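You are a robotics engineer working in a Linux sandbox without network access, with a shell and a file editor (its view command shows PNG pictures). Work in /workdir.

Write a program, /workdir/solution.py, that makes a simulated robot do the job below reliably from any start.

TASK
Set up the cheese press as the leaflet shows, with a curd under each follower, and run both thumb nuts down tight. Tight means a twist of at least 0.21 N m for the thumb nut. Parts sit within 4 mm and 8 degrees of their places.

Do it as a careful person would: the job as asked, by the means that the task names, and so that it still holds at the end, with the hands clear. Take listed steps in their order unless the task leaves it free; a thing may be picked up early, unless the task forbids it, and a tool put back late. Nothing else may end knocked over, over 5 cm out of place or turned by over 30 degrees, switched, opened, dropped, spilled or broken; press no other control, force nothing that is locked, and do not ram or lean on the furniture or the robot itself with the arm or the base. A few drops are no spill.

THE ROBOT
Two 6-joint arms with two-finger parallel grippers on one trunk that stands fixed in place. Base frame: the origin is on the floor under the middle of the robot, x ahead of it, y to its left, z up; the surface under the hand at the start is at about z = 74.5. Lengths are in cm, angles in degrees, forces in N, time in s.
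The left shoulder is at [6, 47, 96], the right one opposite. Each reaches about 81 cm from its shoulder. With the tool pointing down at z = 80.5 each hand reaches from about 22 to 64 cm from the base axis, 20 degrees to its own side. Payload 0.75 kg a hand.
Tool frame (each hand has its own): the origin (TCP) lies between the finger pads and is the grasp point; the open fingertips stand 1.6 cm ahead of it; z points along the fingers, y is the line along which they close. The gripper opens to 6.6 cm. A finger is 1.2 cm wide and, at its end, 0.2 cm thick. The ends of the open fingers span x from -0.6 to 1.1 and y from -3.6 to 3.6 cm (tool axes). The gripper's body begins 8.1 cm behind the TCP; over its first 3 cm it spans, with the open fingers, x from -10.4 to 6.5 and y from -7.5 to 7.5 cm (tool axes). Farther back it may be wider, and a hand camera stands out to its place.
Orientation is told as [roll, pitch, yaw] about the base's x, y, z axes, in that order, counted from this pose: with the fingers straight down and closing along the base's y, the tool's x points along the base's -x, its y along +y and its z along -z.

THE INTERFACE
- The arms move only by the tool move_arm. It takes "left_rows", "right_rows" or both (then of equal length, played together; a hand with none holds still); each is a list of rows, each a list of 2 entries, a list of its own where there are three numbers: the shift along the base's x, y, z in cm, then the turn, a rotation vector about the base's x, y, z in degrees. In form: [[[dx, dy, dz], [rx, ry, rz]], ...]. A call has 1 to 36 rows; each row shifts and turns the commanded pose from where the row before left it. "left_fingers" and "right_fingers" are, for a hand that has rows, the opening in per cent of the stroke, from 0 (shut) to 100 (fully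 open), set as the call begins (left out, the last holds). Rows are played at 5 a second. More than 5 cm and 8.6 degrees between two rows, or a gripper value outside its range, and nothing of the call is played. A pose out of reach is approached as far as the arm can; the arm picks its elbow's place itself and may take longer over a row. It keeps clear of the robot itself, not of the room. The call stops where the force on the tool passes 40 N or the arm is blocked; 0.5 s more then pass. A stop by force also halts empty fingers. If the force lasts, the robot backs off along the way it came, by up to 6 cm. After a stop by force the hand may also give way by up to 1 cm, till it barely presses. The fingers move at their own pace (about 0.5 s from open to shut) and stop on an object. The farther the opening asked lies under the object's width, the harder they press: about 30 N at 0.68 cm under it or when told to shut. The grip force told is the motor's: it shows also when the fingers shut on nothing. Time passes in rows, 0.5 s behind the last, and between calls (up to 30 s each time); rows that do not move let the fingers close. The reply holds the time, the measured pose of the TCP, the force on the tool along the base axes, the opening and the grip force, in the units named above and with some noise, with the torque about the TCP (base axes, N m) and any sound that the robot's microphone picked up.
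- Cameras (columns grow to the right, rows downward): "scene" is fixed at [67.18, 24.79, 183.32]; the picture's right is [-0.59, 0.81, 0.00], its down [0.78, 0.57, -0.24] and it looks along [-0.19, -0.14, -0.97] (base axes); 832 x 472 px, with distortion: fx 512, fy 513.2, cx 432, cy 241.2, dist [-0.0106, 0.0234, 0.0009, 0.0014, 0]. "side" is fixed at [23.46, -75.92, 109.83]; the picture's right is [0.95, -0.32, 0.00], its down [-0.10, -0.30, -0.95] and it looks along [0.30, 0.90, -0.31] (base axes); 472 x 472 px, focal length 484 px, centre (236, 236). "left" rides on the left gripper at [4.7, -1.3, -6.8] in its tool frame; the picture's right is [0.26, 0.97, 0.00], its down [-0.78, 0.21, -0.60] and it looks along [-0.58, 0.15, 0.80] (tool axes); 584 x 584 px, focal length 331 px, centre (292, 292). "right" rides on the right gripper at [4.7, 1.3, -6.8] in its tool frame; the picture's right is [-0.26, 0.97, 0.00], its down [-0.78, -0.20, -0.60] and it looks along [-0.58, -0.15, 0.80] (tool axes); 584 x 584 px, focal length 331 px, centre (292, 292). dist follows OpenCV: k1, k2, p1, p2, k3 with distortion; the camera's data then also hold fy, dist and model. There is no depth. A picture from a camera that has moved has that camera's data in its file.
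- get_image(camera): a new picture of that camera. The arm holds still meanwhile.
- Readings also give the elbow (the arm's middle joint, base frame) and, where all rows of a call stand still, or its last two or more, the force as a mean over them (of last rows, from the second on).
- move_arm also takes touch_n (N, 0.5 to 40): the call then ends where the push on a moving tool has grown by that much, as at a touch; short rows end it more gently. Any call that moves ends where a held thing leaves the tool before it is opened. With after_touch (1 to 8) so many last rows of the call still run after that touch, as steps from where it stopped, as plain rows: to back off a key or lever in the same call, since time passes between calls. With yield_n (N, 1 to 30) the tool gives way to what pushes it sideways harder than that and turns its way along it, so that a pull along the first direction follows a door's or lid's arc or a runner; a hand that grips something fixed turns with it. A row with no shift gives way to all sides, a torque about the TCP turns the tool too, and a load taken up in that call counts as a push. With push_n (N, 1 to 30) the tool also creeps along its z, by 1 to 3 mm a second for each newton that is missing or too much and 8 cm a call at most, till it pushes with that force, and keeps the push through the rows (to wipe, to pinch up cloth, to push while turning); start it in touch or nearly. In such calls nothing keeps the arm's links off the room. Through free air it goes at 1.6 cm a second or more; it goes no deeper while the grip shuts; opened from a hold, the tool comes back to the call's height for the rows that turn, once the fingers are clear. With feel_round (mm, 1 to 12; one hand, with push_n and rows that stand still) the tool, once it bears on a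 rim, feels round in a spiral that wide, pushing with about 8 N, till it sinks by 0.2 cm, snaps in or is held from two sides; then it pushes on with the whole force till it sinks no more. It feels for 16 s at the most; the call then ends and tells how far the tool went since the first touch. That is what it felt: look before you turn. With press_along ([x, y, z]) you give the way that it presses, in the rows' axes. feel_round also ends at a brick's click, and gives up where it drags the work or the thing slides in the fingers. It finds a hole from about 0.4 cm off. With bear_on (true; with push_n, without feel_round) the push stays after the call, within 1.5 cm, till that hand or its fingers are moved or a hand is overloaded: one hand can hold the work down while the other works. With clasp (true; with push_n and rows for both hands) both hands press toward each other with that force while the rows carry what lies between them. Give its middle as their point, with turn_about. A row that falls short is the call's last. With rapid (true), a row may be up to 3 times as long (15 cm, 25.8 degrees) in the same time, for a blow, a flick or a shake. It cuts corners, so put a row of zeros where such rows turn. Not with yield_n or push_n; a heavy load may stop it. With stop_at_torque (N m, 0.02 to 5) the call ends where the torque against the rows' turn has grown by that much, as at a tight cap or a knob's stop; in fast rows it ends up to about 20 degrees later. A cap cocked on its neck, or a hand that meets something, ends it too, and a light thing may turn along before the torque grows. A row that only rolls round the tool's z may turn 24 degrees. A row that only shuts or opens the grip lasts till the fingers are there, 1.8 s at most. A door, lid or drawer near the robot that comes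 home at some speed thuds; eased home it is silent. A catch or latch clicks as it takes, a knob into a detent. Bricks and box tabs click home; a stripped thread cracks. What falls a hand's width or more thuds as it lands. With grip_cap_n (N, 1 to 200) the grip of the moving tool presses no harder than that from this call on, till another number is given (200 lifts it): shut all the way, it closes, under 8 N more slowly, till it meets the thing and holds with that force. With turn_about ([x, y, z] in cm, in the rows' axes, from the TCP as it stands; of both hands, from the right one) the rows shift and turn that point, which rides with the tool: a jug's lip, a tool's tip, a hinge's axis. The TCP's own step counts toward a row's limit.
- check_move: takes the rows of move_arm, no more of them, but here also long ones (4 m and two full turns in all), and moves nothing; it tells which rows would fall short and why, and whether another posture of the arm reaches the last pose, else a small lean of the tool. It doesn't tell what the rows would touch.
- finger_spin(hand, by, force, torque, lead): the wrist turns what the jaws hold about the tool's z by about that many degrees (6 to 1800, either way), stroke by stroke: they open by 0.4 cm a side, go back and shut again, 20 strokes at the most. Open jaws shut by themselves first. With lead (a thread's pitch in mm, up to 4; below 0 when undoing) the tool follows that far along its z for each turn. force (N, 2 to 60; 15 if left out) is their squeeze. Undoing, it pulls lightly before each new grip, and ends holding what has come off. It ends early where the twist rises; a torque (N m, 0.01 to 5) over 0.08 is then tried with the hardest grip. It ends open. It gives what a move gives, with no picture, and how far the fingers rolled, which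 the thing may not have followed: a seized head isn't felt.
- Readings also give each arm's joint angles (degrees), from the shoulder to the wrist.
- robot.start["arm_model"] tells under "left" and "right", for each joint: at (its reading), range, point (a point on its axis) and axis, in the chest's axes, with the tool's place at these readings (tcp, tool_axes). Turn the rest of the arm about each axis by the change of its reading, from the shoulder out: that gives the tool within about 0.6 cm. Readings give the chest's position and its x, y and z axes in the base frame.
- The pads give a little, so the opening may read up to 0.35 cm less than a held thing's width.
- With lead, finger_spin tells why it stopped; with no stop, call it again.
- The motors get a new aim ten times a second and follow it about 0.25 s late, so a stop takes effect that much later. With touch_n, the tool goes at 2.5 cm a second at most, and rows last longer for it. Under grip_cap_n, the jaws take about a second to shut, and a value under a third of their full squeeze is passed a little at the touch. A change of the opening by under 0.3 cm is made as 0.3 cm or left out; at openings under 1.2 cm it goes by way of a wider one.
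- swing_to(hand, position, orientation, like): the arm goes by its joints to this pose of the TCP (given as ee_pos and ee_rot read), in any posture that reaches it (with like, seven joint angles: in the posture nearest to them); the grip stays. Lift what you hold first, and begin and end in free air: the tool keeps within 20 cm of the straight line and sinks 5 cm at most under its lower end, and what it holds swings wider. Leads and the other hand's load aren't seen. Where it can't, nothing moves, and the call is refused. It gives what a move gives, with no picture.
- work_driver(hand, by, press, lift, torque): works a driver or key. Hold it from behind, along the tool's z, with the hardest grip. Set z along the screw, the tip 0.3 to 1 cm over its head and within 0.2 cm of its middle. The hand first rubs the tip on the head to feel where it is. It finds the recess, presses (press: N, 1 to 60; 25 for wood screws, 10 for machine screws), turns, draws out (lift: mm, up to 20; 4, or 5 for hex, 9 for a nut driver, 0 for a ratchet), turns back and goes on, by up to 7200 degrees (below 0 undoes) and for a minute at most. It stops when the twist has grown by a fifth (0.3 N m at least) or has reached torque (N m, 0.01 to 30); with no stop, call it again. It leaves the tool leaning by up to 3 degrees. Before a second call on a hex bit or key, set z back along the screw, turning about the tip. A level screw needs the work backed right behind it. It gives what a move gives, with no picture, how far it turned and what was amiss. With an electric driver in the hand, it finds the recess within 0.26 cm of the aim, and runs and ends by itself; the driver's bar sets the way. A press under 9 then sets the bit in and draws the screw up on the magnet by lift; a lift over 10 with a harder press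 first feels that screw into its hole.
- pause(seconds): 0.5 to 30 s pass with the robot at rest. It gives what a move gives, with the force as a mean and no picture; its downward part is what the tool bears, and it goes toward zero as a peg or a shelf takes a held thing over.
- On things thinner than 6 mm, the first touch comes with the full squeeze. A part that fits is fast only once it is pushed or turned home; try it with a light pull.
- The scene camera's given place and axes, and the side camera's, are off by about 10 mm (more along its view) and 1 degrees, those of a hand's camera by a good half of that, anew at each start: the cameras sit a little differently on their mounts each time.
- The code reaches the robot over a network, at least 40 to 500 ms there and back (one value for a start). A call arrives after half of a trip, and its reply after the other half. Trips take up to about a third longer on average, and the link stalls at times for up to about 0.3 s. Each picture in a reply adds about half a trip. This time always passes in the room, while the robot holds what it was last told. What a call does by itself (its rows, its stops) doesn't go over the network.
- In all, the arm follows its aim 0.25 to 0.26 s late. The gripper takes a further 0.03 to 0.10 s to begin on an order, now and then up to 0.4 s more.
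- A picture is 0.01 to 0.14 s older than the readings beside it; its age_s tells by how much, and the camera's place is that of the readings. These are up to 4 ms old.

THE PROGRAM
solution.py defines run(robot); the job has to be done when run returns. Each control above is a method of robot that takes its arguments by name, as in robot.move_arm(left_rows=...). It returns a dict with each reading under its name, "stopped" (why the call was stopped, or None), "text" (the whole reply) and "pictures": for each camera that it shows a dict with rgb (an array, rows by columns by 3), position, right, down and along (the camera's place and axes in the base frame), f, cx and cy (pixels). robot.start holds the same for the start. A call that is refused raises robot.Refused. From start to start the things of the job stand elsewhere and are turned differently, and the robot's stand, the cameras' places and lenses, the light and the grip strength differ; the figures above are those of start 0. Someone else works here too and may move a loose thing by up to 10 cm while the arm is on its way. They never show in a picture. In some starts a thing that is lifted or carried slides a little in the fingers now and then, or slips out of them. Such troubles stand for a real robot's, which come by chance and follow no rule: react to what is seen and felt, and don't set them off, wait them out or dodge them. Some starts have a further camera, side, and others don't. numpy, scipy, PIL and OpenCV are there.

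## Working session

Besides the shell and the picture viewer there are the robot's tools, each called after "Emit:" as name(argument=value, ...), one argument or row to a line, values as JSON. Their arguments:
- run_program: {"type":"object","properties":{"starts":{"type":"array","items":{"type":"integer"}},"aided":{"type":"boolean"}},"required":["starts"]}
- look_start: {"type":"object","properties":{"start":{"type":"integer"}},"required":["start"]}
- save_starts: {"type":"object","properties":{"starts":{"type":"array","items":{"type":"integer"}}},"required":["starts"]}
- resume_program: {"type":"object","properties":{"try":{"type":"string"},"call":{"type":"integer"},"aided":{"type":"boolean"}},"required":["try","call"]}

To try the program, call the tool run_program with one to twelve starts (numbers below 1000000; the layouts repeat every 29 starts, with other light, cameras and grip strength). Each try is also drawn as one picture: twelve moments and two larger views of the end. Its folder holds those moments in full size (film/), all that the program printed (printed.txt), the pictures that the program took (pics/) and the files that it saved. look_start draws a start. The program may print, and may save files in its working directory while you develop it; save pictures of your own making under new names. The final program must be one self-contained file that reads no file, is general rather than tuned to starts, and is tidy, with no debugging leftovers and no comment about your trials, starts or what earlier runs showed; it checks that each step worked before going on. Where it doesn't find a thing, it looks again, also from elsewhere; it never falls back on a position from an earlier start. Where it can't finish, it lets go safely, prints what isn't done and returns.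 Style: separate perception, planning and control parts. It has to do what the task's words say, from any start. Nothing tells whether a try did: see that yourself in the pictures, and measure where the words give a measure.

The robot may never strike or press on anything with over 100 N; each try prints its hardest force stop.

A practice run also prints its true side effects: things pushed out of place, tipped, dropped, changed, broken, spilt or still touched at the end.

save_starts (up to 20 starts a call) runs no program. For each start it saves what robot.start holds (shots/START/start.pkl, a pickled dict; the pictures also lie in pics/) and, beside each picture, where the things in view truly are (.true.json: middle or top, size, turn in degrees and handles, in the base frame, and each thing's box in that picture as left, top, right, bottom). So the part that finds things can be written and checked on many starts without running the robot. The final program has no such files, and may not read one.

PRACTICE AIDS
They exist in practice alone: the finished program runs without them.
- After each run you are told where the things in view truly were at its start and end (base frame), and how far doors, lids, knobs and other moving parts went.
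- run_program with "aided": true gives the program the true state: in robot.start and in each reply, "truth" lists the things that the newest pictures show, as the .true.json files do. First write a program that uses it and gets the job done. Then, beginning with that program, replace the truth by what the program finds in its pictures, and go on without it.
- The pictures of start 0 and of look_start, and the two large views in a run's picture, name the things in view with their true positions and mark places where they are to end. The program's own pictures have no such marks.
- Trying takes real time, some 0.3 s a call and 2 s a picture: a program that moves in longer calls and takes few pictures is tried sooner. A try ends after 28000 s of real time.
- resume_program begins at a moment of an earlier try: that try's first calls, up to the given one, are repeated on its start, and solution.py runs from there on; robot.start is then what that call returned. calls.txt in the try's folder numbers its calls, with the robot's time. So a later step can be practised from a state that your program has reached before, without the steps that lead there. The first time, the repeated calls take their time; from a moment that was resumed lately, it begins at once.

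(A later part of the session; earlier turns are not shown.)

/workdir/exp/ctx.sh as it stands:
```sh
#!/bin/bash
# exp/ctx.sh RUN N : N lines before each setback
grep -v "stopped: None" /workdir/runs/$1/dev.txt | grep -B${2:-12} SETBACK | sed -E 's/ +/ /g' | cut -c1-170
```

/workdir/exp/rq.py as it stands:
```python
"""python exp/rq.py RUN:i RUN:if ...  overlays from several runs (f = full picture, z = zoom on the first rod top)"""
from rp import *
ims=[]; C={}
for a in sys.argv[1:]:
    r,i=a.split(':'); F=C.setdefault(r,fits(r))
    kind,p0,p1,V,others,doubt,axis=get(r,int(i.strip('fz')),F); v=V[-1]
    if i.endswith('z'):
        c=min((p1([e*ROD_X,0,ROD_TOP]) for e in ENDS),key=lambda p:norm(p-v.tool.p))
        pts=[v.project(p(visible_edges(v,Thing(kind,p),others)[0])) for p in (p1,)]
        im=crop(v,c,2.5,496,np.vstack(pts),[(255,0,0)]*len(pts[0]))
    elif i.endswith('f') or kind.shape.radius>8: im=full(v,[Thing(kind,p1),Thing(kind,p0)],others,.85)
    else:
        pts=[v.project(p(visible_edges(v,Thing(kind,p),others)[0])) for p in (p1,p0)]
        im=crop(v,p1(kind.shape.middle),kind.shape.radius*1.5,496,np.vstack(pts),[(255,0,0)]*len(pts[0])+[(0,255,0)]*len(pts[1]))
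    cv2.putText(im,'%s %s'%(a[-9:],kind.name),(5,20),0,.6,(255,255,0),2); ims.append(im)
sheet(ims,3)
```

Emit:
run_program(
  starts=[46,56,54,33,30,32,47,48,49,50,53,57],
  aided=true,
)

```text
start 46: the program ran to its end; ended at 1731 s after 815 calls; force stops 0; side effects: none; picture: runs/035_start46/film.png
truly, at the start (base frame, cm): cheese press base middle [54.5, 1.0, 83.3], turned 176.0 degrees; whey pan middle [68.8, 36.2, 76.2], turned 27.0 degrees; cheese mold middle [47.6, 46.8, 78.5], turned -31.0 degrees; cheese curd middle [50.6, -18.8, 77.5], turned 30.0 degrees; follower middle [37.1, -12.9, 77.3], turned -136.0 degrees; cheese mold middle [47.9, 29.7, 78.5], turned 175.0 degrees; cheese curd middle [57.3, -38.6, 77.2], turned 168.0 degrees; follower middle [36.4, -23.6, 76.7], turned -105.0 degrees; press bar middle [63.8, -24.0, 77.1], turned -90.0 degrees; press spring middle [52.3, 39.1, 77.0], turned 147.0 degrees; press spring middle [35.9, 23.8, 76.0], turned -100.0 degrees; thumb nut middle [47.2, -25.9, 76.3], turned 74.0 degrees; thumb nut middle [45.7, -36.9, 76.3], turned 143.0 degrees; second cheese press parts board middle [53.5, -24.0, 75.4], turned -90.0 degrees; first cheese press parts board middle [53.5, 34.0, 75.6], turned -90.0 degrees
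truly, at the end (base frame, cm): cheese press base middle [33.9, 1.9, 83.3], turned -134.0 degrees; whey pan middle [33.9, 2.0, 77.8], turned 46.0 degrees; cheese mold middle [31.3, -0.7, 80.4], turned -109.0 degrees; cheese curd middle [31.3, -0.5, 79.8], turned 95.0 degrees; follower middle [36.5, 4.4, 84.0], turned 121.0 degrees; cheese mold middle [36.5, 4.5, 80.4], turned -36.0 degrees; cheese curd middle [36.5, 4.3, 79.8], turned 5.0 degrees; follower middle [31.3, -0.8, 84.0], turned 167.0 degrees; press bar middle [33.9, 1.8, 87.1], turned -134.0 degrees; press spring middle [40.7, 8.8, 89.4], turned 114.0 degrees; press spring middle [27.2, -5.1, 89.4], turned -113.0 degrees; thumb nut middle [27.1, -5.1, 91.7], turned 105.0 degrees; thumb nut middle [40.7, 8.8, 91.7], turned -28.0 degrees; first cheese press parts board middle [53.5, 34.0, 75.6], turned -90.0 degrees; second cheese press parts board middle [53.5, -24.0, 75.4], turned -90.0 degrees
Setback: the base is not where it was
Setback: the curd is not in the fingers
Setback: the bar is not where it was
The press is set up; the nuts bore 0.37 and 0.33 N m.

start 56: the program ran to its end; ended at 1525 s after 725 calls; force stops 1, the hardest at 40 N; side effects: none; picture: runs/035_start56/film.png
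truly, at the start (base frame, cm): cheese press base middle [52.3, 9.2, 83.3], turned 0.0 degrees; whey pan middle [61.0, 39.3, 76.3], turned -88.0 degrees; cheese mold middle [50.5, 52.3, 78.5], turned -98.0 degrees; cheese curd middle [55.5, -10.5, 77.5], turned -90.0 degrees; follower middle [34.9, -13.1, 76.7], turned -148.0 degrees; cheese mold middle [48.1, 39.1, 78.5], turned 101.0 degrees; cheese curd middle [53.6, -22.4, 77.5], turned 26.0 degrees; follower middle [46.2, -13.4, 77.7], turned -174.0 degrees; press bar middle [63.8, -19.0, 77.1], turned -90.0 degrees; press spring middle [52.2, 22.6, 75.4], turned -175.0 degrees; press spring middle [43.2, 23.0, 75.4], turned 3.0 degrees; thumb nut middle [56.9, -29.7, 76.3], turned 88.0 degrees; thumb nut middle [47.7, -30.1, 76.3], turned 50.0 degrees; second cheese press parts board middle [53.5, -19.0, 75.4], turned -90.0 degrees
truly, at the end (base frame, cm): cheese press base middle [33.7, 3.7, 83.3], turned 42.0 degrees; whey pan middle [33.6, 3.8, 77.8], turned 42.0 degrees; cheese mold middle [36.3, 6.3, 80.4], turned 20.0 degrees; cheese curd middle [36.2, 6.5, 79.8], turned -113.0 degrees; follower middle [30.9, 1.4, 84.0], turned 49.0 degrees; cheese mold middle [30.9, 1.3, 80.4], turned 15.0 degrees; cheese curd middle [30.9, 1.5, 79.8], turned 74.0 degrees; follower middle [36.3, 6.3, 84.0], turned 106.0 degrees; press bar middle [33.8, 3.8, 87.1], turned -137.0 degrees; press spring middle [26.5, -2.8, 89.4], turned -85.0 degrees; press spring middle [40.9, 10.3, 89.4], turned -160.0 degrees; thumb nut middle [26.5, -2.8, 91.7], turned 133.0 degrees; thumb nut middle [40.8, 10.3, 91.7], turned -120.0 degrees; first cheese press parts board middle [53.5, 39.1, 75.6], turned -88.0 degrees; second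 cheese press parts board middle [53.5, -19.0, 75.4], turned -90.0 degrees
Setback: a move was stopped in row 6 (left hand): the force on the tool passed its limit at 40 N (the readings are from after the stop); the commanded pose is now the measured one
Setback: the thumb nut is not where it was
The press is set up; the nuts bore 0.33 and 0.32 N m.

start 54: the program ran to its end; ended at 1344 s after 613 calls; force stops 0; side effects: none; picture: runs/035_start54/film.png
truly, at the start (base frame, cm): cheese press base middle [55.2, 8.4, 83.3], turned 168.0 degrees; whey pan middle [61.4, 34.5, 76.3], turned -90.0 degrees; cheese mold middle [56.6, 47.2, 78.5], turned 175.0 degrees; cheese curd middle [55.5, -15.5, 77.5], turned -90.0 degrees; follower middle [47.8, -11.4, 77.7], turned -1.0 degrees; cheese mold middle [48.3, 39.0, 78.5], turned -80.0 degrees; cheese curd middle [55.5, -24.5, 77.5], turned -90.0 degrees; follower middle [36.0, -18.4, 76.7], turned -92.0 degrees; press bar middle [63.8, -24.0, 77.1], turned -90.0 degrees; press spring middle [65.2, 23.7, 77.0], turned -100.0 degrees; press spring middle [37.5, 25.2, 76.0], turned 51.0 degrees; thumb nut middle [55.5, -33.0, 76.3], turned -90.0 degrees; thumb nut middle [42.3, -34.9, 76.3], turned -19.0 degrees; second cheese press parts board middle [53.5, -24.0, 75.4], turned -90.0 degrees
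truly, at the end (base frame, cm): cheese press base middle [28.8, -1.1, 83.3], turned -93.0 degrees; whey pan middle [28.8, -1.1, 77.8], turned -93.0 degrees; cheese mold middle [29.0, 2.6, 80.4], turned -33.0 degrees; cheese curd middle [28.7, -4.7, 79.8], turned 173.0 degrees; follower middle [28.9, 2.6, 84.0], turned 163.0 degrees; cheese mold middle [28.5, -4.7, 80.4], turned -97.0 degrees; cheese curd middle [28.9, 2.5, 79.8], turned -172.0 degrees; follower middle [28.5, -4.8, 84.0], turned -119.0 degrees; press bar middle [28.8, -1.0, 87.1], turned -94.0 degrees; press spring middle [28.3, -10.7, 89.4], turned 157.0 degrees; press spring middle [29.4, 8.5, 89.4], turned -72.0 degrees; thumb nut middle [29.4, 8.6, 91.7], turned -31.0 degrees; thumb nut middle [28.2, -10.8, 91.7], turned 57.0 degrees; first cheese press parts board middle [53.9, 34.5, 75.6], turned -90.0 degrees; second cheese press parts board middle [53.5, -24.0, 75.4], turned -90.0 degrees
The press is set up; the nuts bore 0.33 and 0.33 N m.

start 33: the program ran to its end; ended at 1474 s after 662 calls; force stops 0; side effects: none; picture: runs/035_start33/film.png
truly, at the start (base frame, cm): cheese press base middle [51.2, 5.6, 83.3], turned -21.0 degrees; whey pan middle [68.3, 37.4, 76.2], turned 104.0 degrees; cheese mold middle [48.3, 45.7, 78.5], turned 121.0 degrees; cheese curd middle [52.8, -11.3, 77.5], turned 120.0 degrees; follower middle [44.4, -24.3, 77.7], turned 178.0 degrees; cheese mold middle [50.0, 29.5, 78.5], turned 176.0 degrees; cheese curd middle [52.8, -23.2, 77.5], turned -137.0 degrees; follower middle [34.8, -11.8, 76.7], turned -22.0 degrees; press bar middle [65.9, -34.7, 76.5], turned 101.0 degrees; press spring middle [52.5, 20.9, 77.0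], turned 12.0 degrees; press spring middle [36.8, 26.3, 75.4], turned 95.0 degrees; thumb nut middle [53.5, -34.1, 76.3], turned 93.0 degrees; thumb nut middle [43.3, -34.8, 76.3], turned 94.0 degrees; second cheese press parts board middle [52.6, -23.0, 75.4], turned -89.0 degrees
truly, at the end (base frame, cm): cheese press base middle [28.9, 4.4, 83.3], turned 96.0 degrees; whey pan middle [28.8, 4.4, 77.8], turned -84.0 degrees; cheese mold middle [29.2, 0.7, 80.4], turned 94.0 degrees; cheese curd middle [29.0, 0.6, 79.8], turned 49.0 degrees; follower middle [28.4, 7.9, 84.0], turned 169.0 degrees; cheese mold middle [28.4, 8.0, 80.4], turned 7.0 degrees; cheese curd middle [28.6, 8.0, 79.8], turned -18.0 degrees; follower middle [29.2, 0.7, 84.0], turned 109.0 degrees; press bar middle [28.9, 4.4, 87.1], turned 96.0 degrees; press spring middle [27.8, 13.9, 89.4], turned 74.0 degrees; press spring middle [29.9, -5.2, 89.4], turned -60.0 degrees; thumb nut middle [27.8, 14.0, 91.7], turned 157.0 degrees; thumb nut middle [30.0, -5.3, 91.7], turned 159.0 degrees; first cheese press parts board middle [53.5, 34.0, 75.6], turned -90.0 degrees; second cheese press parts board middle [52.6, -23.0, 75.4], turned -89.0 degrees
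Setback: no arm can bring a bar to its place
The press is set up; the nuts bore 0.35 and 0.32 N m.

start 30: the program ran to its end; ended at 1365 s after 610 calls; force stops 0; side effects: none; picture: runs/035_start30/film.png
truly, at the start (base frame, cm): cheese press base middle [45.1, 4.8, 83.3], turned -76.0 degrees; whey pan middle [64.5, 42.9, 76.3], turned 1.0 degrees; cheese mold middle [51.2, 49.0, 78.2], turned 93.0 degrees; cheese curd middle [55.2, -16.8, 77.5], turned -93.0 degrees; follower middle [38.3, -14.8, 77.5], turned 165.0 degrees; cheese mold middle [48.7, 37.6, 78.5], turned -109.0 degrees; cheese curd middle [54.8, -25.8, 77.5], turned -93.0 degrees; follower middle [47.6, -19.5, 77.7], turned -83.0 degrees; press bar middle [63.1, -25.6, 77.1], turned -93.0 degrees; press spring middle [47.7, 20.6, 77.0], turned -150.0 degrees; press spring middle [35.7, 23.1, 76.0], turned 160.0 degrees; thumb nut middle [54.4, -32.6, 76.3], turned -146.0 degrees; thumb nut middle [37.5, -27.9, 75.7], turned -91.0 degrees; second cheese press parts board middle [52.9, -25.2, 75.4], turned -93.0 degrees; first cheese press parts board middle [53.5, 34.0, 75.6], turned -90.0 degrees
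truly, at the end (base frame, cm): cheese press base middle [28.5, 1.6, 83.3], turned -89.0 degrees; whey pan middle [28.4, 1.6, 77.8], turned -89.0 degrees; cheese mold middle [28.3, 5.3, 80.4], turned -116.0 degrees; cheese curd middle [28.3, 5.1, 79.8], turned -139.0 degrees; follower middle [28.3, 5.3, 84.0], turned 35.0 degrees; cheese mold middle [28.4, -2.1, 80.4], turned -154.0 degrees; cheese curd middle [28.5, -2.0, 79.8], turned -81.0 degrees; follower middle [28.3, -2.2, 84.0], turned -69.0 degrees; press bar middle [28.4, 1.6, 87.1], turned -89.0 degrees; press spring middle [28.4, 11.2, 89.4], turned 148.0 degrees; press spring middle [28.5, -8.2, 89.4], turned -157.0 degrees; thumb nut middle [28.6, -8.1, 91.7], turned -73.0 degrees; thumb nut middle [28.4, 11.3, 91.7], turned -165.0 degrees; first cheese press parts board middle [53.5, 34.0, 75.6], turned -90.0 degrees; second cheese press parts board middle [52.9, -25.2, 75.4], turned -93.0 degrees
Setback: the mold is not where it was
The press is set up; the nuts bore 0.32 and 0.32 N m.

start 32: the program ran to its end; ended at 1366 s after 672 calls; force stops 0; side effects: none; picture: runs/035_start32/film.png
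truly, at the start (base frame, cm): cheese press base middle [55.6, 4.9, 83.3], turned 72.0 degrees; whey pan middle [64.2, 38.6, 76.3], turned -168.0 degrees; cheese mold middle [50.3, 40.3, 78.5], turned 89.0 degrees; cheese curd middle [53.5, -16.4, 77.5], turned 115.0 degrees; follower middle [43.1, -16.6, 77.7], turned -90.0 degrees; cheese mold middle [57.2, 25.8, 78.5], turned -46.0 degrees; cheese curd middle [55.0, -31.2, 77.5], turned 97.0 degrees; follower middle [35.4, -12.0, 76.7], turned -124.0 degrees; press bar middle [63.8, -24.0, 77.1], turned -90.0 degrees; press spring middle [54.9, 48.6, 76.0], turned 52.0 degrees; press spring middle [40.2, 26.7, 77.0], turned 8.0 degrees; thumb nut middle [55.0, -38.4, 75.8], turned 70.0 degrees; thumb nut middle [40.4, -31.2, 76.3], turned 145.0 degrees; second cheese press parts board middle [53.5, -24.0, 75.4], turned -90.0 degrees
truly, at the end (base frame, cm): cheese press base middle [27.1, 3.5, 83.3], turned 85.0 degrees; whey pan middle [27.1, 3.6, 77.8], turned 85.0 degrees; cheese mold middle [26.8, 0.0, 80.4], turned 16.0 degrees; cheese curd middle [26.8, -0.2, 79.8], turned 126.0 degrees; follower middle [26.9, -0.1, 84.0], turned -105.0 degrees; cheese mold middle [27.4, 7.2, 80.4], turned 155.0 degrees; cheese curd middle [27.4, 7.0, 79.8], turned 42.0 degrees; follower middle [27.4, 7.1, 84.0], turned -158.0 degrees; press bar middle [27.1, 3.5, 87.1], turned -95.0 degrees; press spring middle [26.2, -6.2, 89.4], turned -145.0 degrees; press spring middle [27.8, 13.1, 89.4], turned -139.0 degrees; thumb nut middle [27.9, 13.2, 91.7], turned -77.0 degrees; thumb nut middle [26.3, -6.2, 91.7], turned -168.0 degrees; first cheese press parts board middle [53.5, 34.0, 75.6], turned -90.0 degrees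; second cheese press parts board middle [53.5, -24.0, 75.4], turned -90.0 degrees
Setback: a move was stopped in row 4 (left hand): the held thing left the tool; the commanded pose is now the measured one
The press is set up; the nuts bore 0.33 and 0.32 N m.

start 47: the program ran to its end; ended at 1487 s after 742 calls; force stops 0; side effects: none; picture: runs/035_start47/film.png
truly, at the start (base frame, cm): cheese press base middle [52.7, 5.7, 83.3], turned -93.0 degrees; whey pan middle [65.2, 37.9, 76.3], turned 77.0 degrees; cheese mold middle [49.1, 42.4, 78.5], turned -88.0 degrees; cheese curd middle [55.5, -15.5, 77.5], turned -90.0 degrees; follower middle [45.9, -12.1, 77.7], turned 137.0 degrees; cheese mold middle [49.4, 32.4, 78.5], turned -88.0 degrees; cheese curd middle [55.5, -24.5, 77.5], turned -90.0 degrees; follower middle [35.3, -14.9, 76.7], turned -118.0 degrees; press bar middle [63.8, -24.0, 77.1], turned -90.0 degrees; press spring middle [65.9, 23.3, 77.0], turned -161.0 degrees; press spring middle [41.5, 22.5, 77.0], turned -88.0 degrees; thumb nut middle [68.7, -31.6, 75.5], turned 83.0 degrees; thumb nut middle [43.3, -33.1, 76.3], turned 103.0 degrees; second cheese press parts board middle [53.5, -24.0, 75.4], turned -90.0 degrees; first cheese press parts board middle [52.9, 34.0, 75.6], turned -88.0 degrees
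truly, at the end (base frame, cm): cheese press base middle [27.8, 2.5, 83.3], turned -94.0 degrees; whey pan middle [27.8, 2.5, 77.8], turned -93.0 degrees; cheese mold middle [27.6, -1.2, 80.4], turned 107.0 degrees; cheese curd middle [28.0, 6.2, 79.8], turned -25.0 degrees; follower middle [27.6, -1.1, 84.0], turned 130.0 degrees; cheese mold middle [27.9, 6.1, 80.4], turned 84.0 degrees; cheese curd middle [27.6, -1.0, 79.8], turned -72.0 degrees; follower middle [27.9, 6.1, 84.0], turned 132.0 degrees; press bar middle [27.8, 2.5, 87.1], turned -93.0 degrees; press spring middle [28.4, 12.1, 89.4], turned 47.0 degrees; press spring middle [27.2, -7.3, 89.4], turned -41.0 degrees; thumb nut middle [28.4, 12.1, 91.7], turned -76.0 degrees; thumb nut middle [27.3, -7.2, 91.7], turned 146.0 degrees; first cheese press parts board middle [52.9, 34.0, 75.6], turned -88.0 degrees; second cheese press parts board middle [53.3, -24.0, 75.4], turned -90.0 degrees
Setback: a move was stopped in row 7 (left hand): the held thing left the tool; the commanded pose is now the measured one
Setback: the mold is not where it was
The press is set up; the nuts bore 0.33 and 0.32 N m.

start 48: the program ran to its end; ended at 1313 s after 618 calls; force stops 0; side effects: none; picture: runs/035_start48/film.png
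truly, at the start (base frame, cm): cheese press base middle [44.7, -0.4, 83.3], turned 6.0 degrees; whey pan middle [64.3, 35.6, 76.3], turned 156.0 degrees; cheese mold middle [57.8, 49.9, 78.0], turned -147.0 degrees; cheese curd middle [55.0, -15.4, 77.5], turned -89.0 degrees; follower middle [41.3, -13.8, 77.7], turned -77.0 degrees; cheese mold middle [47.6, 37.2, 78.5], turned -38.0 degrees; cheese curd middle [55.2, -24.4, 77.5], turned -89.0 degrees; follower middle [42.2, -22.4, 77.7], turned -38.0 degrees; press bar middle [63.5, -23.7, 77.1], turned -89.0 degrees; press spring middle [54.8, 22.8, 77.0], turned 88.0 degrees; press spring middle [44.5, 27.6, 77.0], turned -87.0 degrees; thumb nut middle [54.4, -30.7, 76.3], turned 113.0 degrees; thumb nut middle [38.6, -34.0, 75.8], turned -125.0 degrees; second cheese press parts board middle [53.2, -24.0, 75.4], turned -89.0 degrees; first cheese press parts board middle [53.2, 33.8, 75.6], turned -88.0 degrees
truly, at the end (base frame, cm): cheese press base middle [31.9, 0.8, 83.3], turned 67.0 degrees; whey pan middle [31.8, 0.8, 77.8], turned 67.0 degrees; cheese mold middle [33.2, 4.1, 80.4], turned 145.0 degrees; cheese curd middle [33.3, 3.9, 79.8], turned -144.0 degrees; follower middle [33.2, 4.1, 84.0], turned -168.0 degrees; cheese mold middle [30.3, -2.6, 80.4], turned -83.0 degrees; cheese curd middle [30.1, -2.7, 79.8], turned 70.0 degrees; follower middle [30.3, -2.8, 84.0], turned -38.0 degrees; press bar middle [32.0, 0.9, 87.1], turned -113.0 degrees; press spring middle [35.8, 9.6, 89.4], turned 44.0 degrees; press spring middle [28.1, -8.1, 89.4], turned 131.0 degrees; thumb nut middle [28.1, -8.1, 91.7], turned -141.0 degrees; thumb nut middle [35.8, 9.7, 91.7], turned 130.0 degrees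; first cheese press parts board middle [53.2, 33.8, 75.6], turned -88.0 degrees; second cheese press parts board middle [53.2, -24.0, 75.4], turned -89.0 degrees
The press is set up; the nuts bore 0.33 and 0.35 N m.

start 49: the program ran to its end; ended at 1885 s after 814 calls; force stops 0; side effects: none; picture: runs/035_start49/film.png
truly, at the start (base frame, cm): cheese press base middle [45.0, 2.4, 83.3], turned 10.0 degrees; whey pan middle [61.0, 34.0, 76.3], turned -90.0 degrees; cheese mold middle [54.0, 49.7, 78.1], turned -99.0 degrees; cheese curd middle [55.5, -15.5, 77.5], turned -90.0 degrees; follower middle [46.2, -20.8, 77.7], turned -57.0 degrees; cheese mold middle [49.7, 38.3, 78.5], turned -1.0 degrees; cheese curd middle [55.5, -24.5, 77.5], turned -90.0 degrees; follower middle [36.8, -18.1, 77.2], turned -44.0 degrees; press bar middle [63.8, -24.0, 77.1], turned -90.0 degrees; press spring middle [66.9, 21.9, 77.0], turned 162.0 degrees; press spring middle [36.2, 19.3, 76.0], turned -158.0 degrees; thumb nut middle [59.0, -38.2, 75.9], turned -9.0 degrees; thumb nut middle [38.6, -33.6, 75.8], turned 101.0 degrees; second cheese press parts board middle [53.5, -24.0, 75.4], turned -90.0 degrees
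truly, at the end (base frame, cm): cheese press base middle [32.2, 1.1, 83.3], turned 69.0 degrees; whey pan middle [32.2, 1.2, 77.8], turned 69.0 degrees; cheese mold middle [33.4, 4.6, 80.4], turned -151.0 degrees; cheese curd middle [33.5, 4.7, 79.8], turned -99.0 degrees; follower middle [33.4, 4.7, 84.0], turned 44.0 degrees; cheese mold middle [30.8, -2.3, 80.4], turned 163.0 degrees; cheese curd middle [30.8, -2.3, 79.8], turned -179.0 degrees; follower middle [30.8, -2.3, 84.0], turned -37.0 degrees; press bar middle [32.2, 1.2, 87.1], turned -111.0 degrees; press spring middle [35.8, 10.1, 89.4], turned 16.0 degrees; press spring middle [28.7, -7.8, 89.4], turned -116.0 degrees; thumb nut middle [28.7, -7.9, 91.7], turned -7.0 degrees; thumb nut middle [35.8, 10.2, 91.7], turned 85.0 degrees; first cheese press parts board middle [53.5, 34.0, 75.6], turned -90.0 degrees; second cheese press parts board middle [53.5, -24.0, 75.4], turned -90.0 degrees
Setback: the whey pan is not where it was
Setback: the thumb nut is not in the fingers
Setback: no arm can bring a thumb nut to its place
Setback: no arm can bring a thumb nut to its place
The press is set up; the nuts bore 0.32 and 0.39 N m.

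start 50: the program ran to its end; ended at 1527 s after 661 calls; force stops 0; side effects: none; picture: runs/035_start50/film.png
truly, at the start (base frame, cm): cheese press base middle [46.9, 6.8, 83.3], turned 36.0 degrees; whey pan middle [63.8, 37.8, 76.3], turned 83.0 degrees; cheese mold middle [49.5, 47.9, 78.5], turned -66.0 degrees; cheese curd middle [53.1, -10.8, 77.5], turned -25.0 degrees; follower middle [45.5, -15.5, 77.7], turned -90.0 degrees; cheese mold middle [50.3, 32.9, 78.5], turned -91.0 degrees; cheese curd middle [55.5, -24.5, 77.5], turned -90.0 degrees; follower middle [43.7, -23.2, 77.7], turned 7.0 degrees; press bar middle [63.8, -24.0, 77.1], turned -90.0 degrees; press spring middle [48.7, 24.9, 77.0], turned 124.0 degrees; press spring middle [36.7, 27.4, 76.0], turned 161.0 degrees; thumb nut middle [50.2, -38.7, 75.5], turned -171.0 degrees; thumb nut middle [41.4, -29.8, 76.3], turned -164.0 degrees; second cheese press parts board middle [53.5, -24.0, 75.4], turned -90.0 degrees; first cheese press parts board middle [53.8, 34.4, 75.6], turned -91.0 degrees
truly, at the end (base frame, cm): cheese press base middle [29.9, -0.2, 83.3], turned 83.0 degrees; whey pan middle [29.9, -0.1, 77.8], turned 83.0 degrees; cheese mold middle [30.3, 3.5, 80.4], turned 86.0 degrees; cheese curd middle [30.2, 3.2, 79.8], turned -28.0 degrees; follower middle [30.2, 3.5, 84.0], turned 63.0 degrees; cheese mold middle [29.4, -3.9, 80.4], turned -92.0 degrees; cheese curd middle [29.2, -3.9, 79.8], turned 92.0 degrees; follower middle [29.4, -3.8, 84.0], turned 176.0 degrees; press bar middle [29.8, -0.1, 87.1], turned -97.0 degrees; press spring middle [31.0, 9.4, 89.4], turned 93.0 degrees; press spring middle [28.6, -9.7, 89.4],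 turned -180.0 degrees; thumb nut middle [31.1, 9.5, 91.7], turned 10.0 degrees; thumb nut middle [28.7, -9.8, 91.7], turned -39.0 degrees; first cheese press parts board middle [53.8, 34.4, 75.6], turned -91.0 degrees; second cheese press parts board middle [53.5, -24.0, 75.4], turned -90.0 degrees
Setback: the spring is not where it was
The press is set up; the nuts bore 0.34 and 0.34 N m.

start 53: the program ran to its end; ended at 1218 s after 562 calls; force stops 0; side effects: none; picture: runs/035_start53/film.png
truly, at the start (base frame, cm): cheese press base middle [47.7, 4.2, 83.3], turned 30.0 degrees; whey pan middle [61.0, 34.0, 76.3], turned -90.0 degrees; cheese mold middle [50.3, 45.8, 78.5], turned 125.0 degrees; cheese curd middle [50.0, -35.7, 77.5], turned 102.0 degrees; follower middle [47.1, -12.8, 77.7], turned -71.0 degrees; cheese mold middle [48.8, 36.1, 78.5], turned -178.0 degrees; cheese curd middle [55.5, -24.5, 77.5], turned -90.0 degrees; follower middle [36.0, -19.5, 76.7], turned 129.0 degrees; press bar middle [63.8, -24.0, 77.1], turned -90.0 degrees; press spring middle [59.6, 49.8, 75.4], turned 3.0 degrees; press spring middle [36.7, 27.9, 76.0], turned 49.0 degrees; thumb nut middle [49.5, -25.4, 76.3], turned -173.0 degrees; thumb nut middle [36.8, -26.8, 75.3], turned 21.0 degrees; first cheese press parts board middle [53.5, 34.0, 75.6], turned -90.0 degrees; second cheese press parts board middle [53.5, -24.0, 75.4], turned -90.0 degrees
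truly, at the end (base frame, cm): cheese press base middle [31.6, 0.4, 83.3], turned 81.0 degrees; whey pan middle [31.5, 0.4, 77.8], turned 81.0 degrees; cheese mold middle [30.9, -3.3, 80.4], turned 2.0 degrees; cheese curd middle [30.8, -3.2, 79.8], turned 124.0 degrees; follower middle [30.9, -3.2, 84.0], turned 68.0 degrees; cheese mold middle [32.1, 4.0, 80.4], turned -152.0 degrees; cheese curd middle [31.8, 4.0, 79.8], turned -130.0 degrees; follower middle [32.1, 3.9, 84.0], turned 158.0 degrees; press bar middle [31.6, 0.3, 87.1], turned -99.0 degrees; press spring middle [33.2, 9.9, 89.4], turned 133.0 degrees; press spring middle [30.1, -9.2, 89.4], turned 45.0 degrees; thumb nut middle [33.2, 9.9, 91.7], turned -38.0 degrees; thumb nut middle [30.0, -9.2, 91.7], turned 141.0 degrees; first cheese press parts board middle [53.5, 34.0, 75.6], turned -90.0 degrees; second cheese press parts board middle [53.5, -24.0, 75.4], turned -90.0 degrees
The press is set up; the nuts bore 0.32 and 0.34 N m.

start 57: the program ran to its end; ended at 1492 s after 703 calls; force stops 0; side effects: none; picture: runs/035_start57/film.png
truly, at the start (base frame, cm): cheese press base middle [51.5, 0.4, 83.3], turned -1.0 degrees; whey pan middle [66.3, 35.7, 76.3], turned -101.0 degrees; cheese mold middle [52.5, 40.8, 78.5], turned -92.0 degrees; cheese curd middle [52.6, -23.7, 77.5], turned 8.0 degrees; follower middle [44.2, -27.2, 77.7], turned 69.0 degrees; cheese mold middle [48.3, 26.0, 78.5], turned -161.0 degrees; cheese curd middle [50.2, -37.9, 77.5], turned -40.0 degrees; follower middle [34.9, -26.8, 76.7], turned -55.0 degrees; press bar middle [62.5, -28.1, 77.1], turned -86.0 degrees; press spring middle [60.6, 22.6, 77.0], turned -154.0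 degrees; press spring middle [47.0, 16.8, 77.0], turned 36.0 degrees; thumb nut middle [58.8, -39.6, 76.3], turned -175.0 degrees; thumb nut middle [41.1, -42.8, 76.3], turned -116.0 degrees; second cheese press parts board middle [52.2, -28.8, 75.4], turned -86.0 degrees
truly, at the end (base frame, cm): cheese press base middle [33.4, 0.9, 83.3], turned -71.0 degrees; whey pan middle [33.5, 0.9, 77.8], turned -72.0 degrees; cheese mold middle [34.6, -2.6, 80.4], turned -90.0 degrees; cheese curd middle [34.7, -2.5, 79.8], turned 25.0 degrees; follower middle [32.2, 4.4, 84.0], turned -171.0 degrees; cheese mold middle [32.3, 4.3, 80.4], turned -79.0 degrees; cheese curd middle [32.4, 4.2, 79.8], turned -77.0 degrees; follower middle [34.7, -2.6, 84.0], turned -41.0 degrees; press bar middle [33.4, 0.9, 87.1], turned -72.0 degrees; press spring middle [30.3, 10.0, 89.4], turned 114.0 degrees; press spring middle [36.4, -8.3, 89.4], turned -49.0 degrees; thumb nut middle [36.5, -8.3, 91.7], turned -102.0 degrees; thumb nut middle [30.3, 10.1, 91.7], turned 80.0 degrees; second cheese press parts board middle [52.7, -28.7, 75.4], turned -85.0 degrees; first cheese press parts board middle [53.7, 29.6, 75.6], turned -91.0 degrees
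Setback: the curd is not where it was
Setback: no arm can bring a thumb nut to its place
The press is set up; the nuts bore 0.34 and 0.36 N m.
```

```bash
cd /workdir && cp -r src src_035 && for s in 46 56 33 30; do echo "=== $s"; exp/ctx.sh 035_start$s 6; done
```

```text
=== 46
 play [50 128s] left rows 4 free True at [44.15 1.83 87.76] off [ 0.06 -0. 0.46] F [-5.7, 8.1, -1.5]
 settle left: 1 calls, miss 0.15 -> 0.14 off [-0.05 -0.12 0.26] rot [-0.4 0.1 0.2]
 play [52 132s] left rows 5 free False at [44.54 1.8 85.85] off [ 0.03 -0. 0.14] F [-3.5, 6.2, -0.5]
 width [(1.74, 21.8)]
 play [54 139s] left rows 25 free False at [32.9 8.32 85.48] off [ 0.09 0.21 -0.38] F [3.3, -3.8, -0.9]
 fit#4 base n1 sup 0.21 k-1/14 moved [0. 0. 0.] turned [0. 0. 0.] tilt 0.1 at [42.97 7.64 83.22] FAILED
[58 144s] SETBACK the base is not where it was
--
 play [122 308s] right rows 8 free True at [29.33 -7.98 92.31] off [ 0.19 -0.01 0.42] F [-1.4, -1.5, -2.1]
 fit#26 base n1 sup 0.62 k0/2 moved [ 0.07 0.07 -0.02] turned [0. 0. 0.1] tilt 0.0 at [34.15 2.05 83.18]
 fit#27 base n1 sup 0.56 k0/2 moved [-0. -0.02 0.01] turned [0. 0. 0.] tilt 0.0 at [34.15 2.03 83.19]
checkpoint 125 time 309.0 cpu 93
[126 318s] REACH left whey pan lean 10 roll 0 p [0.07 4.36 2.28] cost 2.4 tool tilt 10
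 fit#28 whey pan n1 sup 0.71 k13/14 moved [-0.14 0.09 0.41] turned [ 0.9 6.4 -2.6] tilt 6.7 at [68.84 36.29 76.18]
[129 324s] SETBACK the whey pan has been moved
--
 fit#60 curd n2 sup 0.44 k4/14 moved [-0.01 0.01 0.01] turned [-0.1 -0.1 -0. ] tilt 0.3 at [ 50.78 -18.7 77.47]
 fit#61 curd n1 sup 0.36 k9/13 moved [-0. 0.01 0. ] turned [-0.3 -0. -0. ] tilt 0.5 at [ 50.78 -18.69 77.47]
 settle right: 0 calls, miss 0.03 -> 0.03 off [-0. 0.02 0.06] rot [ 0.1 -0.1 -0.1]
 play [216 505s] right rows 5 free False at [ 50.67 -18.56 79.52] off [-0.02 0.04 -0.03] F [-0.3, -0.3, 0.6]
 width [(4.8, 1.9)]
 fit#62 curd n1 sup 0.20 k-1/14 moved [0. 0. 0.] turned [0. 0. 0.] tilt 1.0 at [ 51.04 -18.62 79.79] FAILED
[222 512s] SETBACK the curd is not in the fingers
--
 fit#126 mold n1 sup 0.71 k0/1 moved [-0.08 -0.05 -0.01] turned [ 0.3 -0.2 0. ] tilt 0.2 at [31.41 -0.41 80.27]
 fit#127 follower n1 sup 0.64 k1/2 moved [-0.17 -0.15 -0.04] turned [ 0. -0.1 0. ] tilt 0.1 at [31.34 -0.46 83.96]
 PUT off [-0.09 -0.02 -0.03] tilt 0.1
checkpoint 395 time 878.9 cpu 166
[395 879s] REACH right bar lean 11 roll -5 p [0.11 0.09 1.88] cost 2.4 tool tilt 11
 fit#128 bar n1 sup 0.34 k-1/14 moved [0. 0. 0.] turned [0. 0. 0.] tilt 0.4 at [ 63.99 -23.95 77.04] FAILED
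[398 890s] SETBACK the bar is not where it was
=== 56
 settle right: 0 calls, miss 0.11 -> 0.11 off [-0. -0.12 -0.15] rot [-0.1 0.2 -0.1]
 play [60 138s] right rows 5 free False at [42.34 9.16 85.84] off [-0.07 -0.02 -0.13] F [-4.6, -3.8, -0.9]
 width [(1.69, 33.1), (1.65, 33.1)]
 play [62 142s] left rows 9 free True at [61.45 9.39 87.53] off [-0.2 0.05 -0.86] F [19.0, -11.2, -1.6]
 play [62 142s] right rows 9 free True at [42.14 8.96 87.5 ] off [-0.19 -0.22 -0.84] F [-2.4, -2.8, -7.0]
 !call 64 move_arm t 145.8 stopped: stopped in row 6 (left hand): the force on the tool passed its limit at 40 N (the readings 
[66 147s] SETBACK a move was stopped in row 6 (left hand): the force on the tool passed its limit at 40 N (the readings are from after the stop); the commanded pose is no
--
checkpoint 433 time 888.4 cpu 159
[434 895s] REACH right thumb nut lean 0 roll 0 p [0. 0. 2.] cost 0.0 tool tilt 0
 play [436 899s] right rows 11 free True at [ 47.85 -29.84 84.63] off [0.37 0.25 0.12] F [-2.3, -1.2, -1.4]
 fit#146 thumb nut n1 sup 0.80 k0/2 moved [-0.03 -0.03 0.02] turned [-0.3 0.7 0.3] tilt 0.9 at [ 47.43 -30.15 76.32]
 fit#147 thumb nut n2 sup 0.42 k9/14 moved [-0. -0. 0.01] turned [-0.1 0.4 0.1] tilt 1.3 at [ 47.43 -30.15 76.33]
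 fit#148 thumb nut n1 sup 0.00 k-1/13 moved [0. 0. 0.] turned [0. 0. 0.] tilt 1.3 at [ 47.43 -30.15 76.33] FAILED
[439 902s] SETBACK the thumb nut is not where it was
=== 33
 fit#102 bar n2 sup 0.56 k0/2 moved [-0. 0.02 -0.02] turned [0.1 0.1 0.1] tilt 6.2 at [ 66.76 -34.25 76.45]
 fit#103 bar n1 sup 0.55 k2/13 moved [-0. 0.01 0.01] turned [0. 0.1 0. ] tilt 6.2 at [ 66.76 -34.24 76.46]
 settle right: 0 calls, miss 0.07 -> 0.07 off [-0.09 0.02 -0.13] rot [-0.1 0.1 0.1]
 play [305 679s] right rows 5 free False at [ 66.67 -34.22 77.77] off [ 0.13 -0.11 0.16] F [5.2, 1.2, 0.8]
 width [(3.43, 33.0)]
 fit#104 bar n1 sup 0.74 k13/14 moved [-0.01 -0.07 0.06] turned [ 1.6 -8.7 -1. ] tilt 10.2 at [ 66.93 -34.4 78.49]
[308 683s] SETBACK no arm can bring a bar to its place
=== 30
 fit#28 base n1 sup 0.64 k0/2 moved [ 0.03 -0.01 0.03] turned [-0. 0. 0.1] tilt 0.2 at [28.76 1.8 83.09]
 fit#29 mold n1 sup 0.63 k0/2 moved [-0.1 0.1 0.12] turned [0.1 0. 0. ] tilt 0.1 at [28.86 -1.75 80.19]
 PUT off [0.12 0.12 0.09] tilt 0.1
checkpoint 124 time 283.8 cpu 74
[124 284s] REACH left mold lean 15 roll 0 p [0.08 2.95 5.95] cost 0.0 tool tilt 1
 fit#30 mold n1 sup 0.09 k-1/14 moved [0. 0. 0.] turned [0. 0. 0.] tilt 15.5 at [51.17 48.91 78.17] FAILED
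[127 293s] SETBACK the mold is not where it was
```

View /workdir/runs/035_start46/film.png

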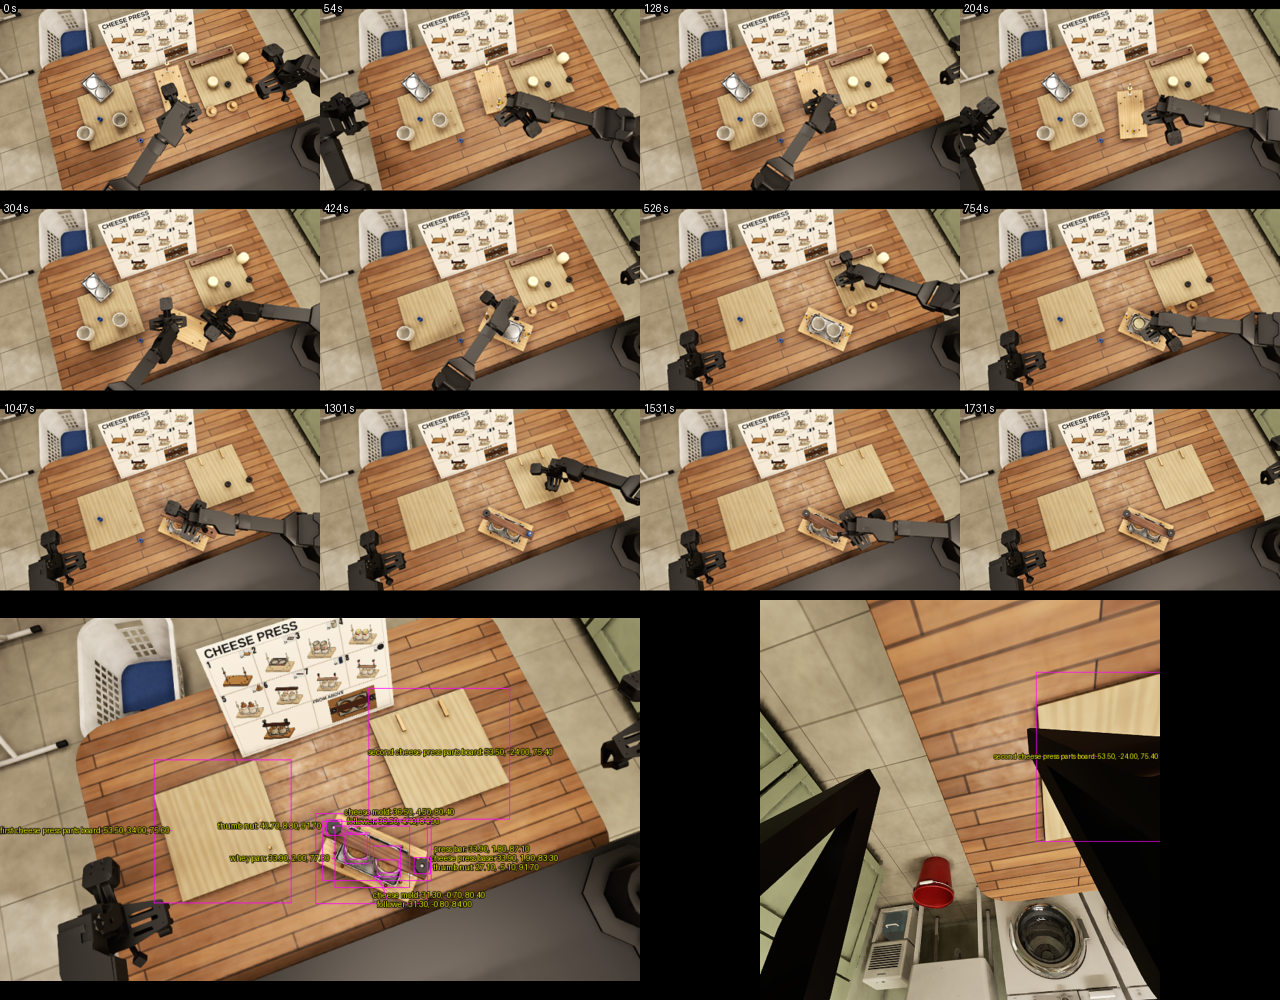

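```bash
cd /workdir && export OMP_NUM_THREADS=1; for s in 49 57 47 50 32; do echo "=== $s"; exp/ctx.sh 035_start$s 4; done; python exp/rq.py 035_start46:4 035_start46:62 035_start46:128 035_start56:148 035_start30:30 035_start33:104 | tail
```

```text
=== 49
 play [70 179s] left rows 20 free True at [56.69 32.83 84.73] off [ 0.28 -0.02 0.39] F [-0.4, -0.1, 0.8]
 fit#10 whey pan n1 sup 0.60 k0/2 moved [ 0.03 -0.04 0.04] turned [-0.1 -0.3 -0.1] tilt 0.3 at [60.8 33.95 76.17]
 fit#11 whey pan n2 sup 0.36 k10/14 moved [ 0. -0. 0.01] turned [-0. -0. -0.] tilt 0.4 at [60.8 33.95 76.18]
 fit#12 whey pan n1 sup 0.02 k-1/13 moved [0. 0. 0.] turned [0. 0. 0.] tilt 0.4 at [60.8 33.95 76.18] FAILED
[73 182s] SETBACK the whey pan is not where it was
--
 settle right: 0 calls, miss 0.06 -> 0.06 off [0.09 0.05 0.11] rot [ 0.1 -0.1 -0. ]
 play [424 946s] right rows 5 free False at [ 38.18 -33.34 77.03] off [ 0.04 -0. 0.03] F [-2.5, -1.7, 0.5]
 width [(2.99, 32.4)]
 fit#158 thumb nut n1 sup 0.28 k-1/14 moved [0. 0. 0.] turned [0. 0. 0.] tilt 44.1 at [ 38.65 -33.29 77.81] FAILED
[427 949s] SETBACK the thumb nut is not in the fingers
--
 play [487 1116s] right rows 5 free False at [ 44.03 -33.05 77.32] off [0.21 0.13 0.08] F [-0.3, 0.6, 1.0]
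 play [488 1118s] right rows 1 free False at [ 43.87 -33.16 77.31] off [0.03 0.01 0.01] F [-2.2, -1.7, 3.6]
 width [(3.01, 33.1)]
 fit#167 thumb nut n1 sup 0.25 k11/14 moved [0.11 0.01 0.05] turned [-0.1 -0.4 3.7] tilt 1.9 at [ 43.94 -34.26 78.09]
[491 1122s] SETBACK no arm can bring a thumb nut to its place
--
 settle right: 1 calls, miss 0.18 -> 0.05 off [-0.01 -0.02 0.07] rot [0.4 0.2 0.3]
 play [549 1265s] right rows 5 free False at [ 44.84 -34.09 77.32] off [ 0.17 -0.07 0.07] F [-2.5, 0.9, 0.7]
 width [(2.99, 32.6)]
 fit#176 thumb nut n1 sup 0.25 k11/14 moved [-0.14 -0.01 0.07] turned [0.7 0.3 5.4] tilt 1.5 at [ 44.55 -33.17 78.41]
[552 1269s] SETBACK no arm can bring a thumb nut to its place
=== 57
 PUT off [ 0.15 -0.07 0.07] tilt 0.2
checkpoint 191 time 416.9 cpu 98
[191 417s] REACH right curd lean 10 roll 0 p [0.12 0. 4.14] cost 0.1 tool tilt 10
 fit#58 curd n1 sup 0.02 k-1/14 moved [0. 0. 0.] turned [0. 0. 0.] tilt 0.0 at [ 50.01 -38.06 77.5 ] FAILED
[195 428s] SETBACK the curd is not where it was
--
 play [436 908s] right rows 5 free False at [ 40.65 -43.6 77.18] off [ 0.07 -0.04 -0.05] F [-1.8, -0.5, 0.8]
 width [(3.08, 32.7)]
 play [438 912s] right rows 5 free True at [ 40.2 -43.45 78.9 ] off [-0.42 0.15 -0.47] F [-0.2, -0.6, -4.7]
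 fit#154 thumb nut n1 sup 0.54 k13/14 moved [-0.29 0.17 0.15] turned [ 0.2 2.4 -4.5] tilt 2.5 at [ 40.49 -42.78 78.05]
[439 912s] SETBACK no arm can bring a thumb nut to its place
=== 47
 width [(0.23, 33.3)]
 fit#13 whey pan n1 sup 0.63 k0/2 moved [ 0. 0.16 -0.02] turned [0.2 0.1 0.4] tilt 0.2 at [65.33 37.82 78.28]
[79 177s] PUT whey pan lean 0 roll 0 p [-0.39 4.34 2.32] to [30.18 3.25 76.99] cost 0.5
 !call 80 move_arm t 181.2 stopped: stopped in row 7 (left hand): the held thing left the tool; the commanded pose is now the 
[81 182s] SETBACK a move was stopped in row 7 (left hand): the held thing left the tool; the commanded pose is now the measured one
--
 PUT off [-0.02 0.08 0.08] tilt 0.3
checkpoint 180 time 381.0 cpu 100
[180 381s] REACH left mold lean 0 roll 0 p [-0.3 2.95 5.9 ] cost 0.0 tool tilt 0
 fit#46 mold n1 sup 0.02 k-1/14 moved [0. 0. 0.] turned [0. 0. 0.] tilt 0.2 at [49.63 32.36 78.48] FAILED
[183 386s] SETBACK the mold is not where it was
--
checkpoint 556 time 1080.2 cpu 183
[557 1089s] REACH left thumb nut lean 0 roll 0 p [0. 0. 2.] cost 0.4 tool tilt 0
 play [559 1094s] left rows 18 free True at [42.36 3.75 83.96] off [ 0.09 -0.37 0.32] F [6.9, -7.7, 1.1]
 fit#186 thumb nut n1 sup 0.75 k1/2 moved [-0.17 0.2 0.02] turned [-1.8 1.2 6.7] tilt 2.0 at [42.08 4.37 75.46]
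[560 1094s] SETBACK the thumb nut has been moved
=== 50
 fit#114 spring n1 sup 0.72 k0/2 moved [ 0.08 0.01 -0.03] turned [-0.4 -0. -0. ] tilt 0.4 at [49.05 24.53 77.02]
 play [332 759s] left rows 4 free True at [49.2 24.15 81.57] off [ 0.32 -0.17 0.35] F [0.7, -0.7, 1.3]
 fit#115 spring n2 sup 0.36 k6/14 moved [ 0. -0. -0.01] turned [-0.1 -0. 0. ] tilt 0.5 at [49.05 24.53 77.01]
 fit#116 spring n1 sup 0.01 k-1/13 moved [0. 0. 0.] turned [0. 0. 0.] tilt 0.5 at [49.05 24.53 77.01] FAILED
[333 759s] SETBACK the spring is not where it was
=== 32
 fit#15 base n1 sup 0.71 k0/2 moved [ 0.01 0.03 -0. ] turned [-0. 0. 0.3] tilt 0.0 at [28.58 5. 83.16]
 fit#16 whey pan n1 sup 0.69 k13/14 moved [ 0.04 -0.28 -1. ] turned [ 0.3 -4.7 -0.1] tilt 4.6 at [28.58 4.68 78.15]
 fit#17 base n2 sup 0.60 k0/2 moved [ 0.02 -0.06 0.03] turned [ 0. 0. -0.1] tilt 0.1 at [28.6 4.95 83.19]
 !call 87 move_arm t 199.7 stopped: stopped in row 4 (left hand): the held thing left the tool; the commanded pose is now the 
[88 200s] SETBACK a move was stopped in row 4 (left hand): the held thing left the tool; the commanded pose is now the measured one
```

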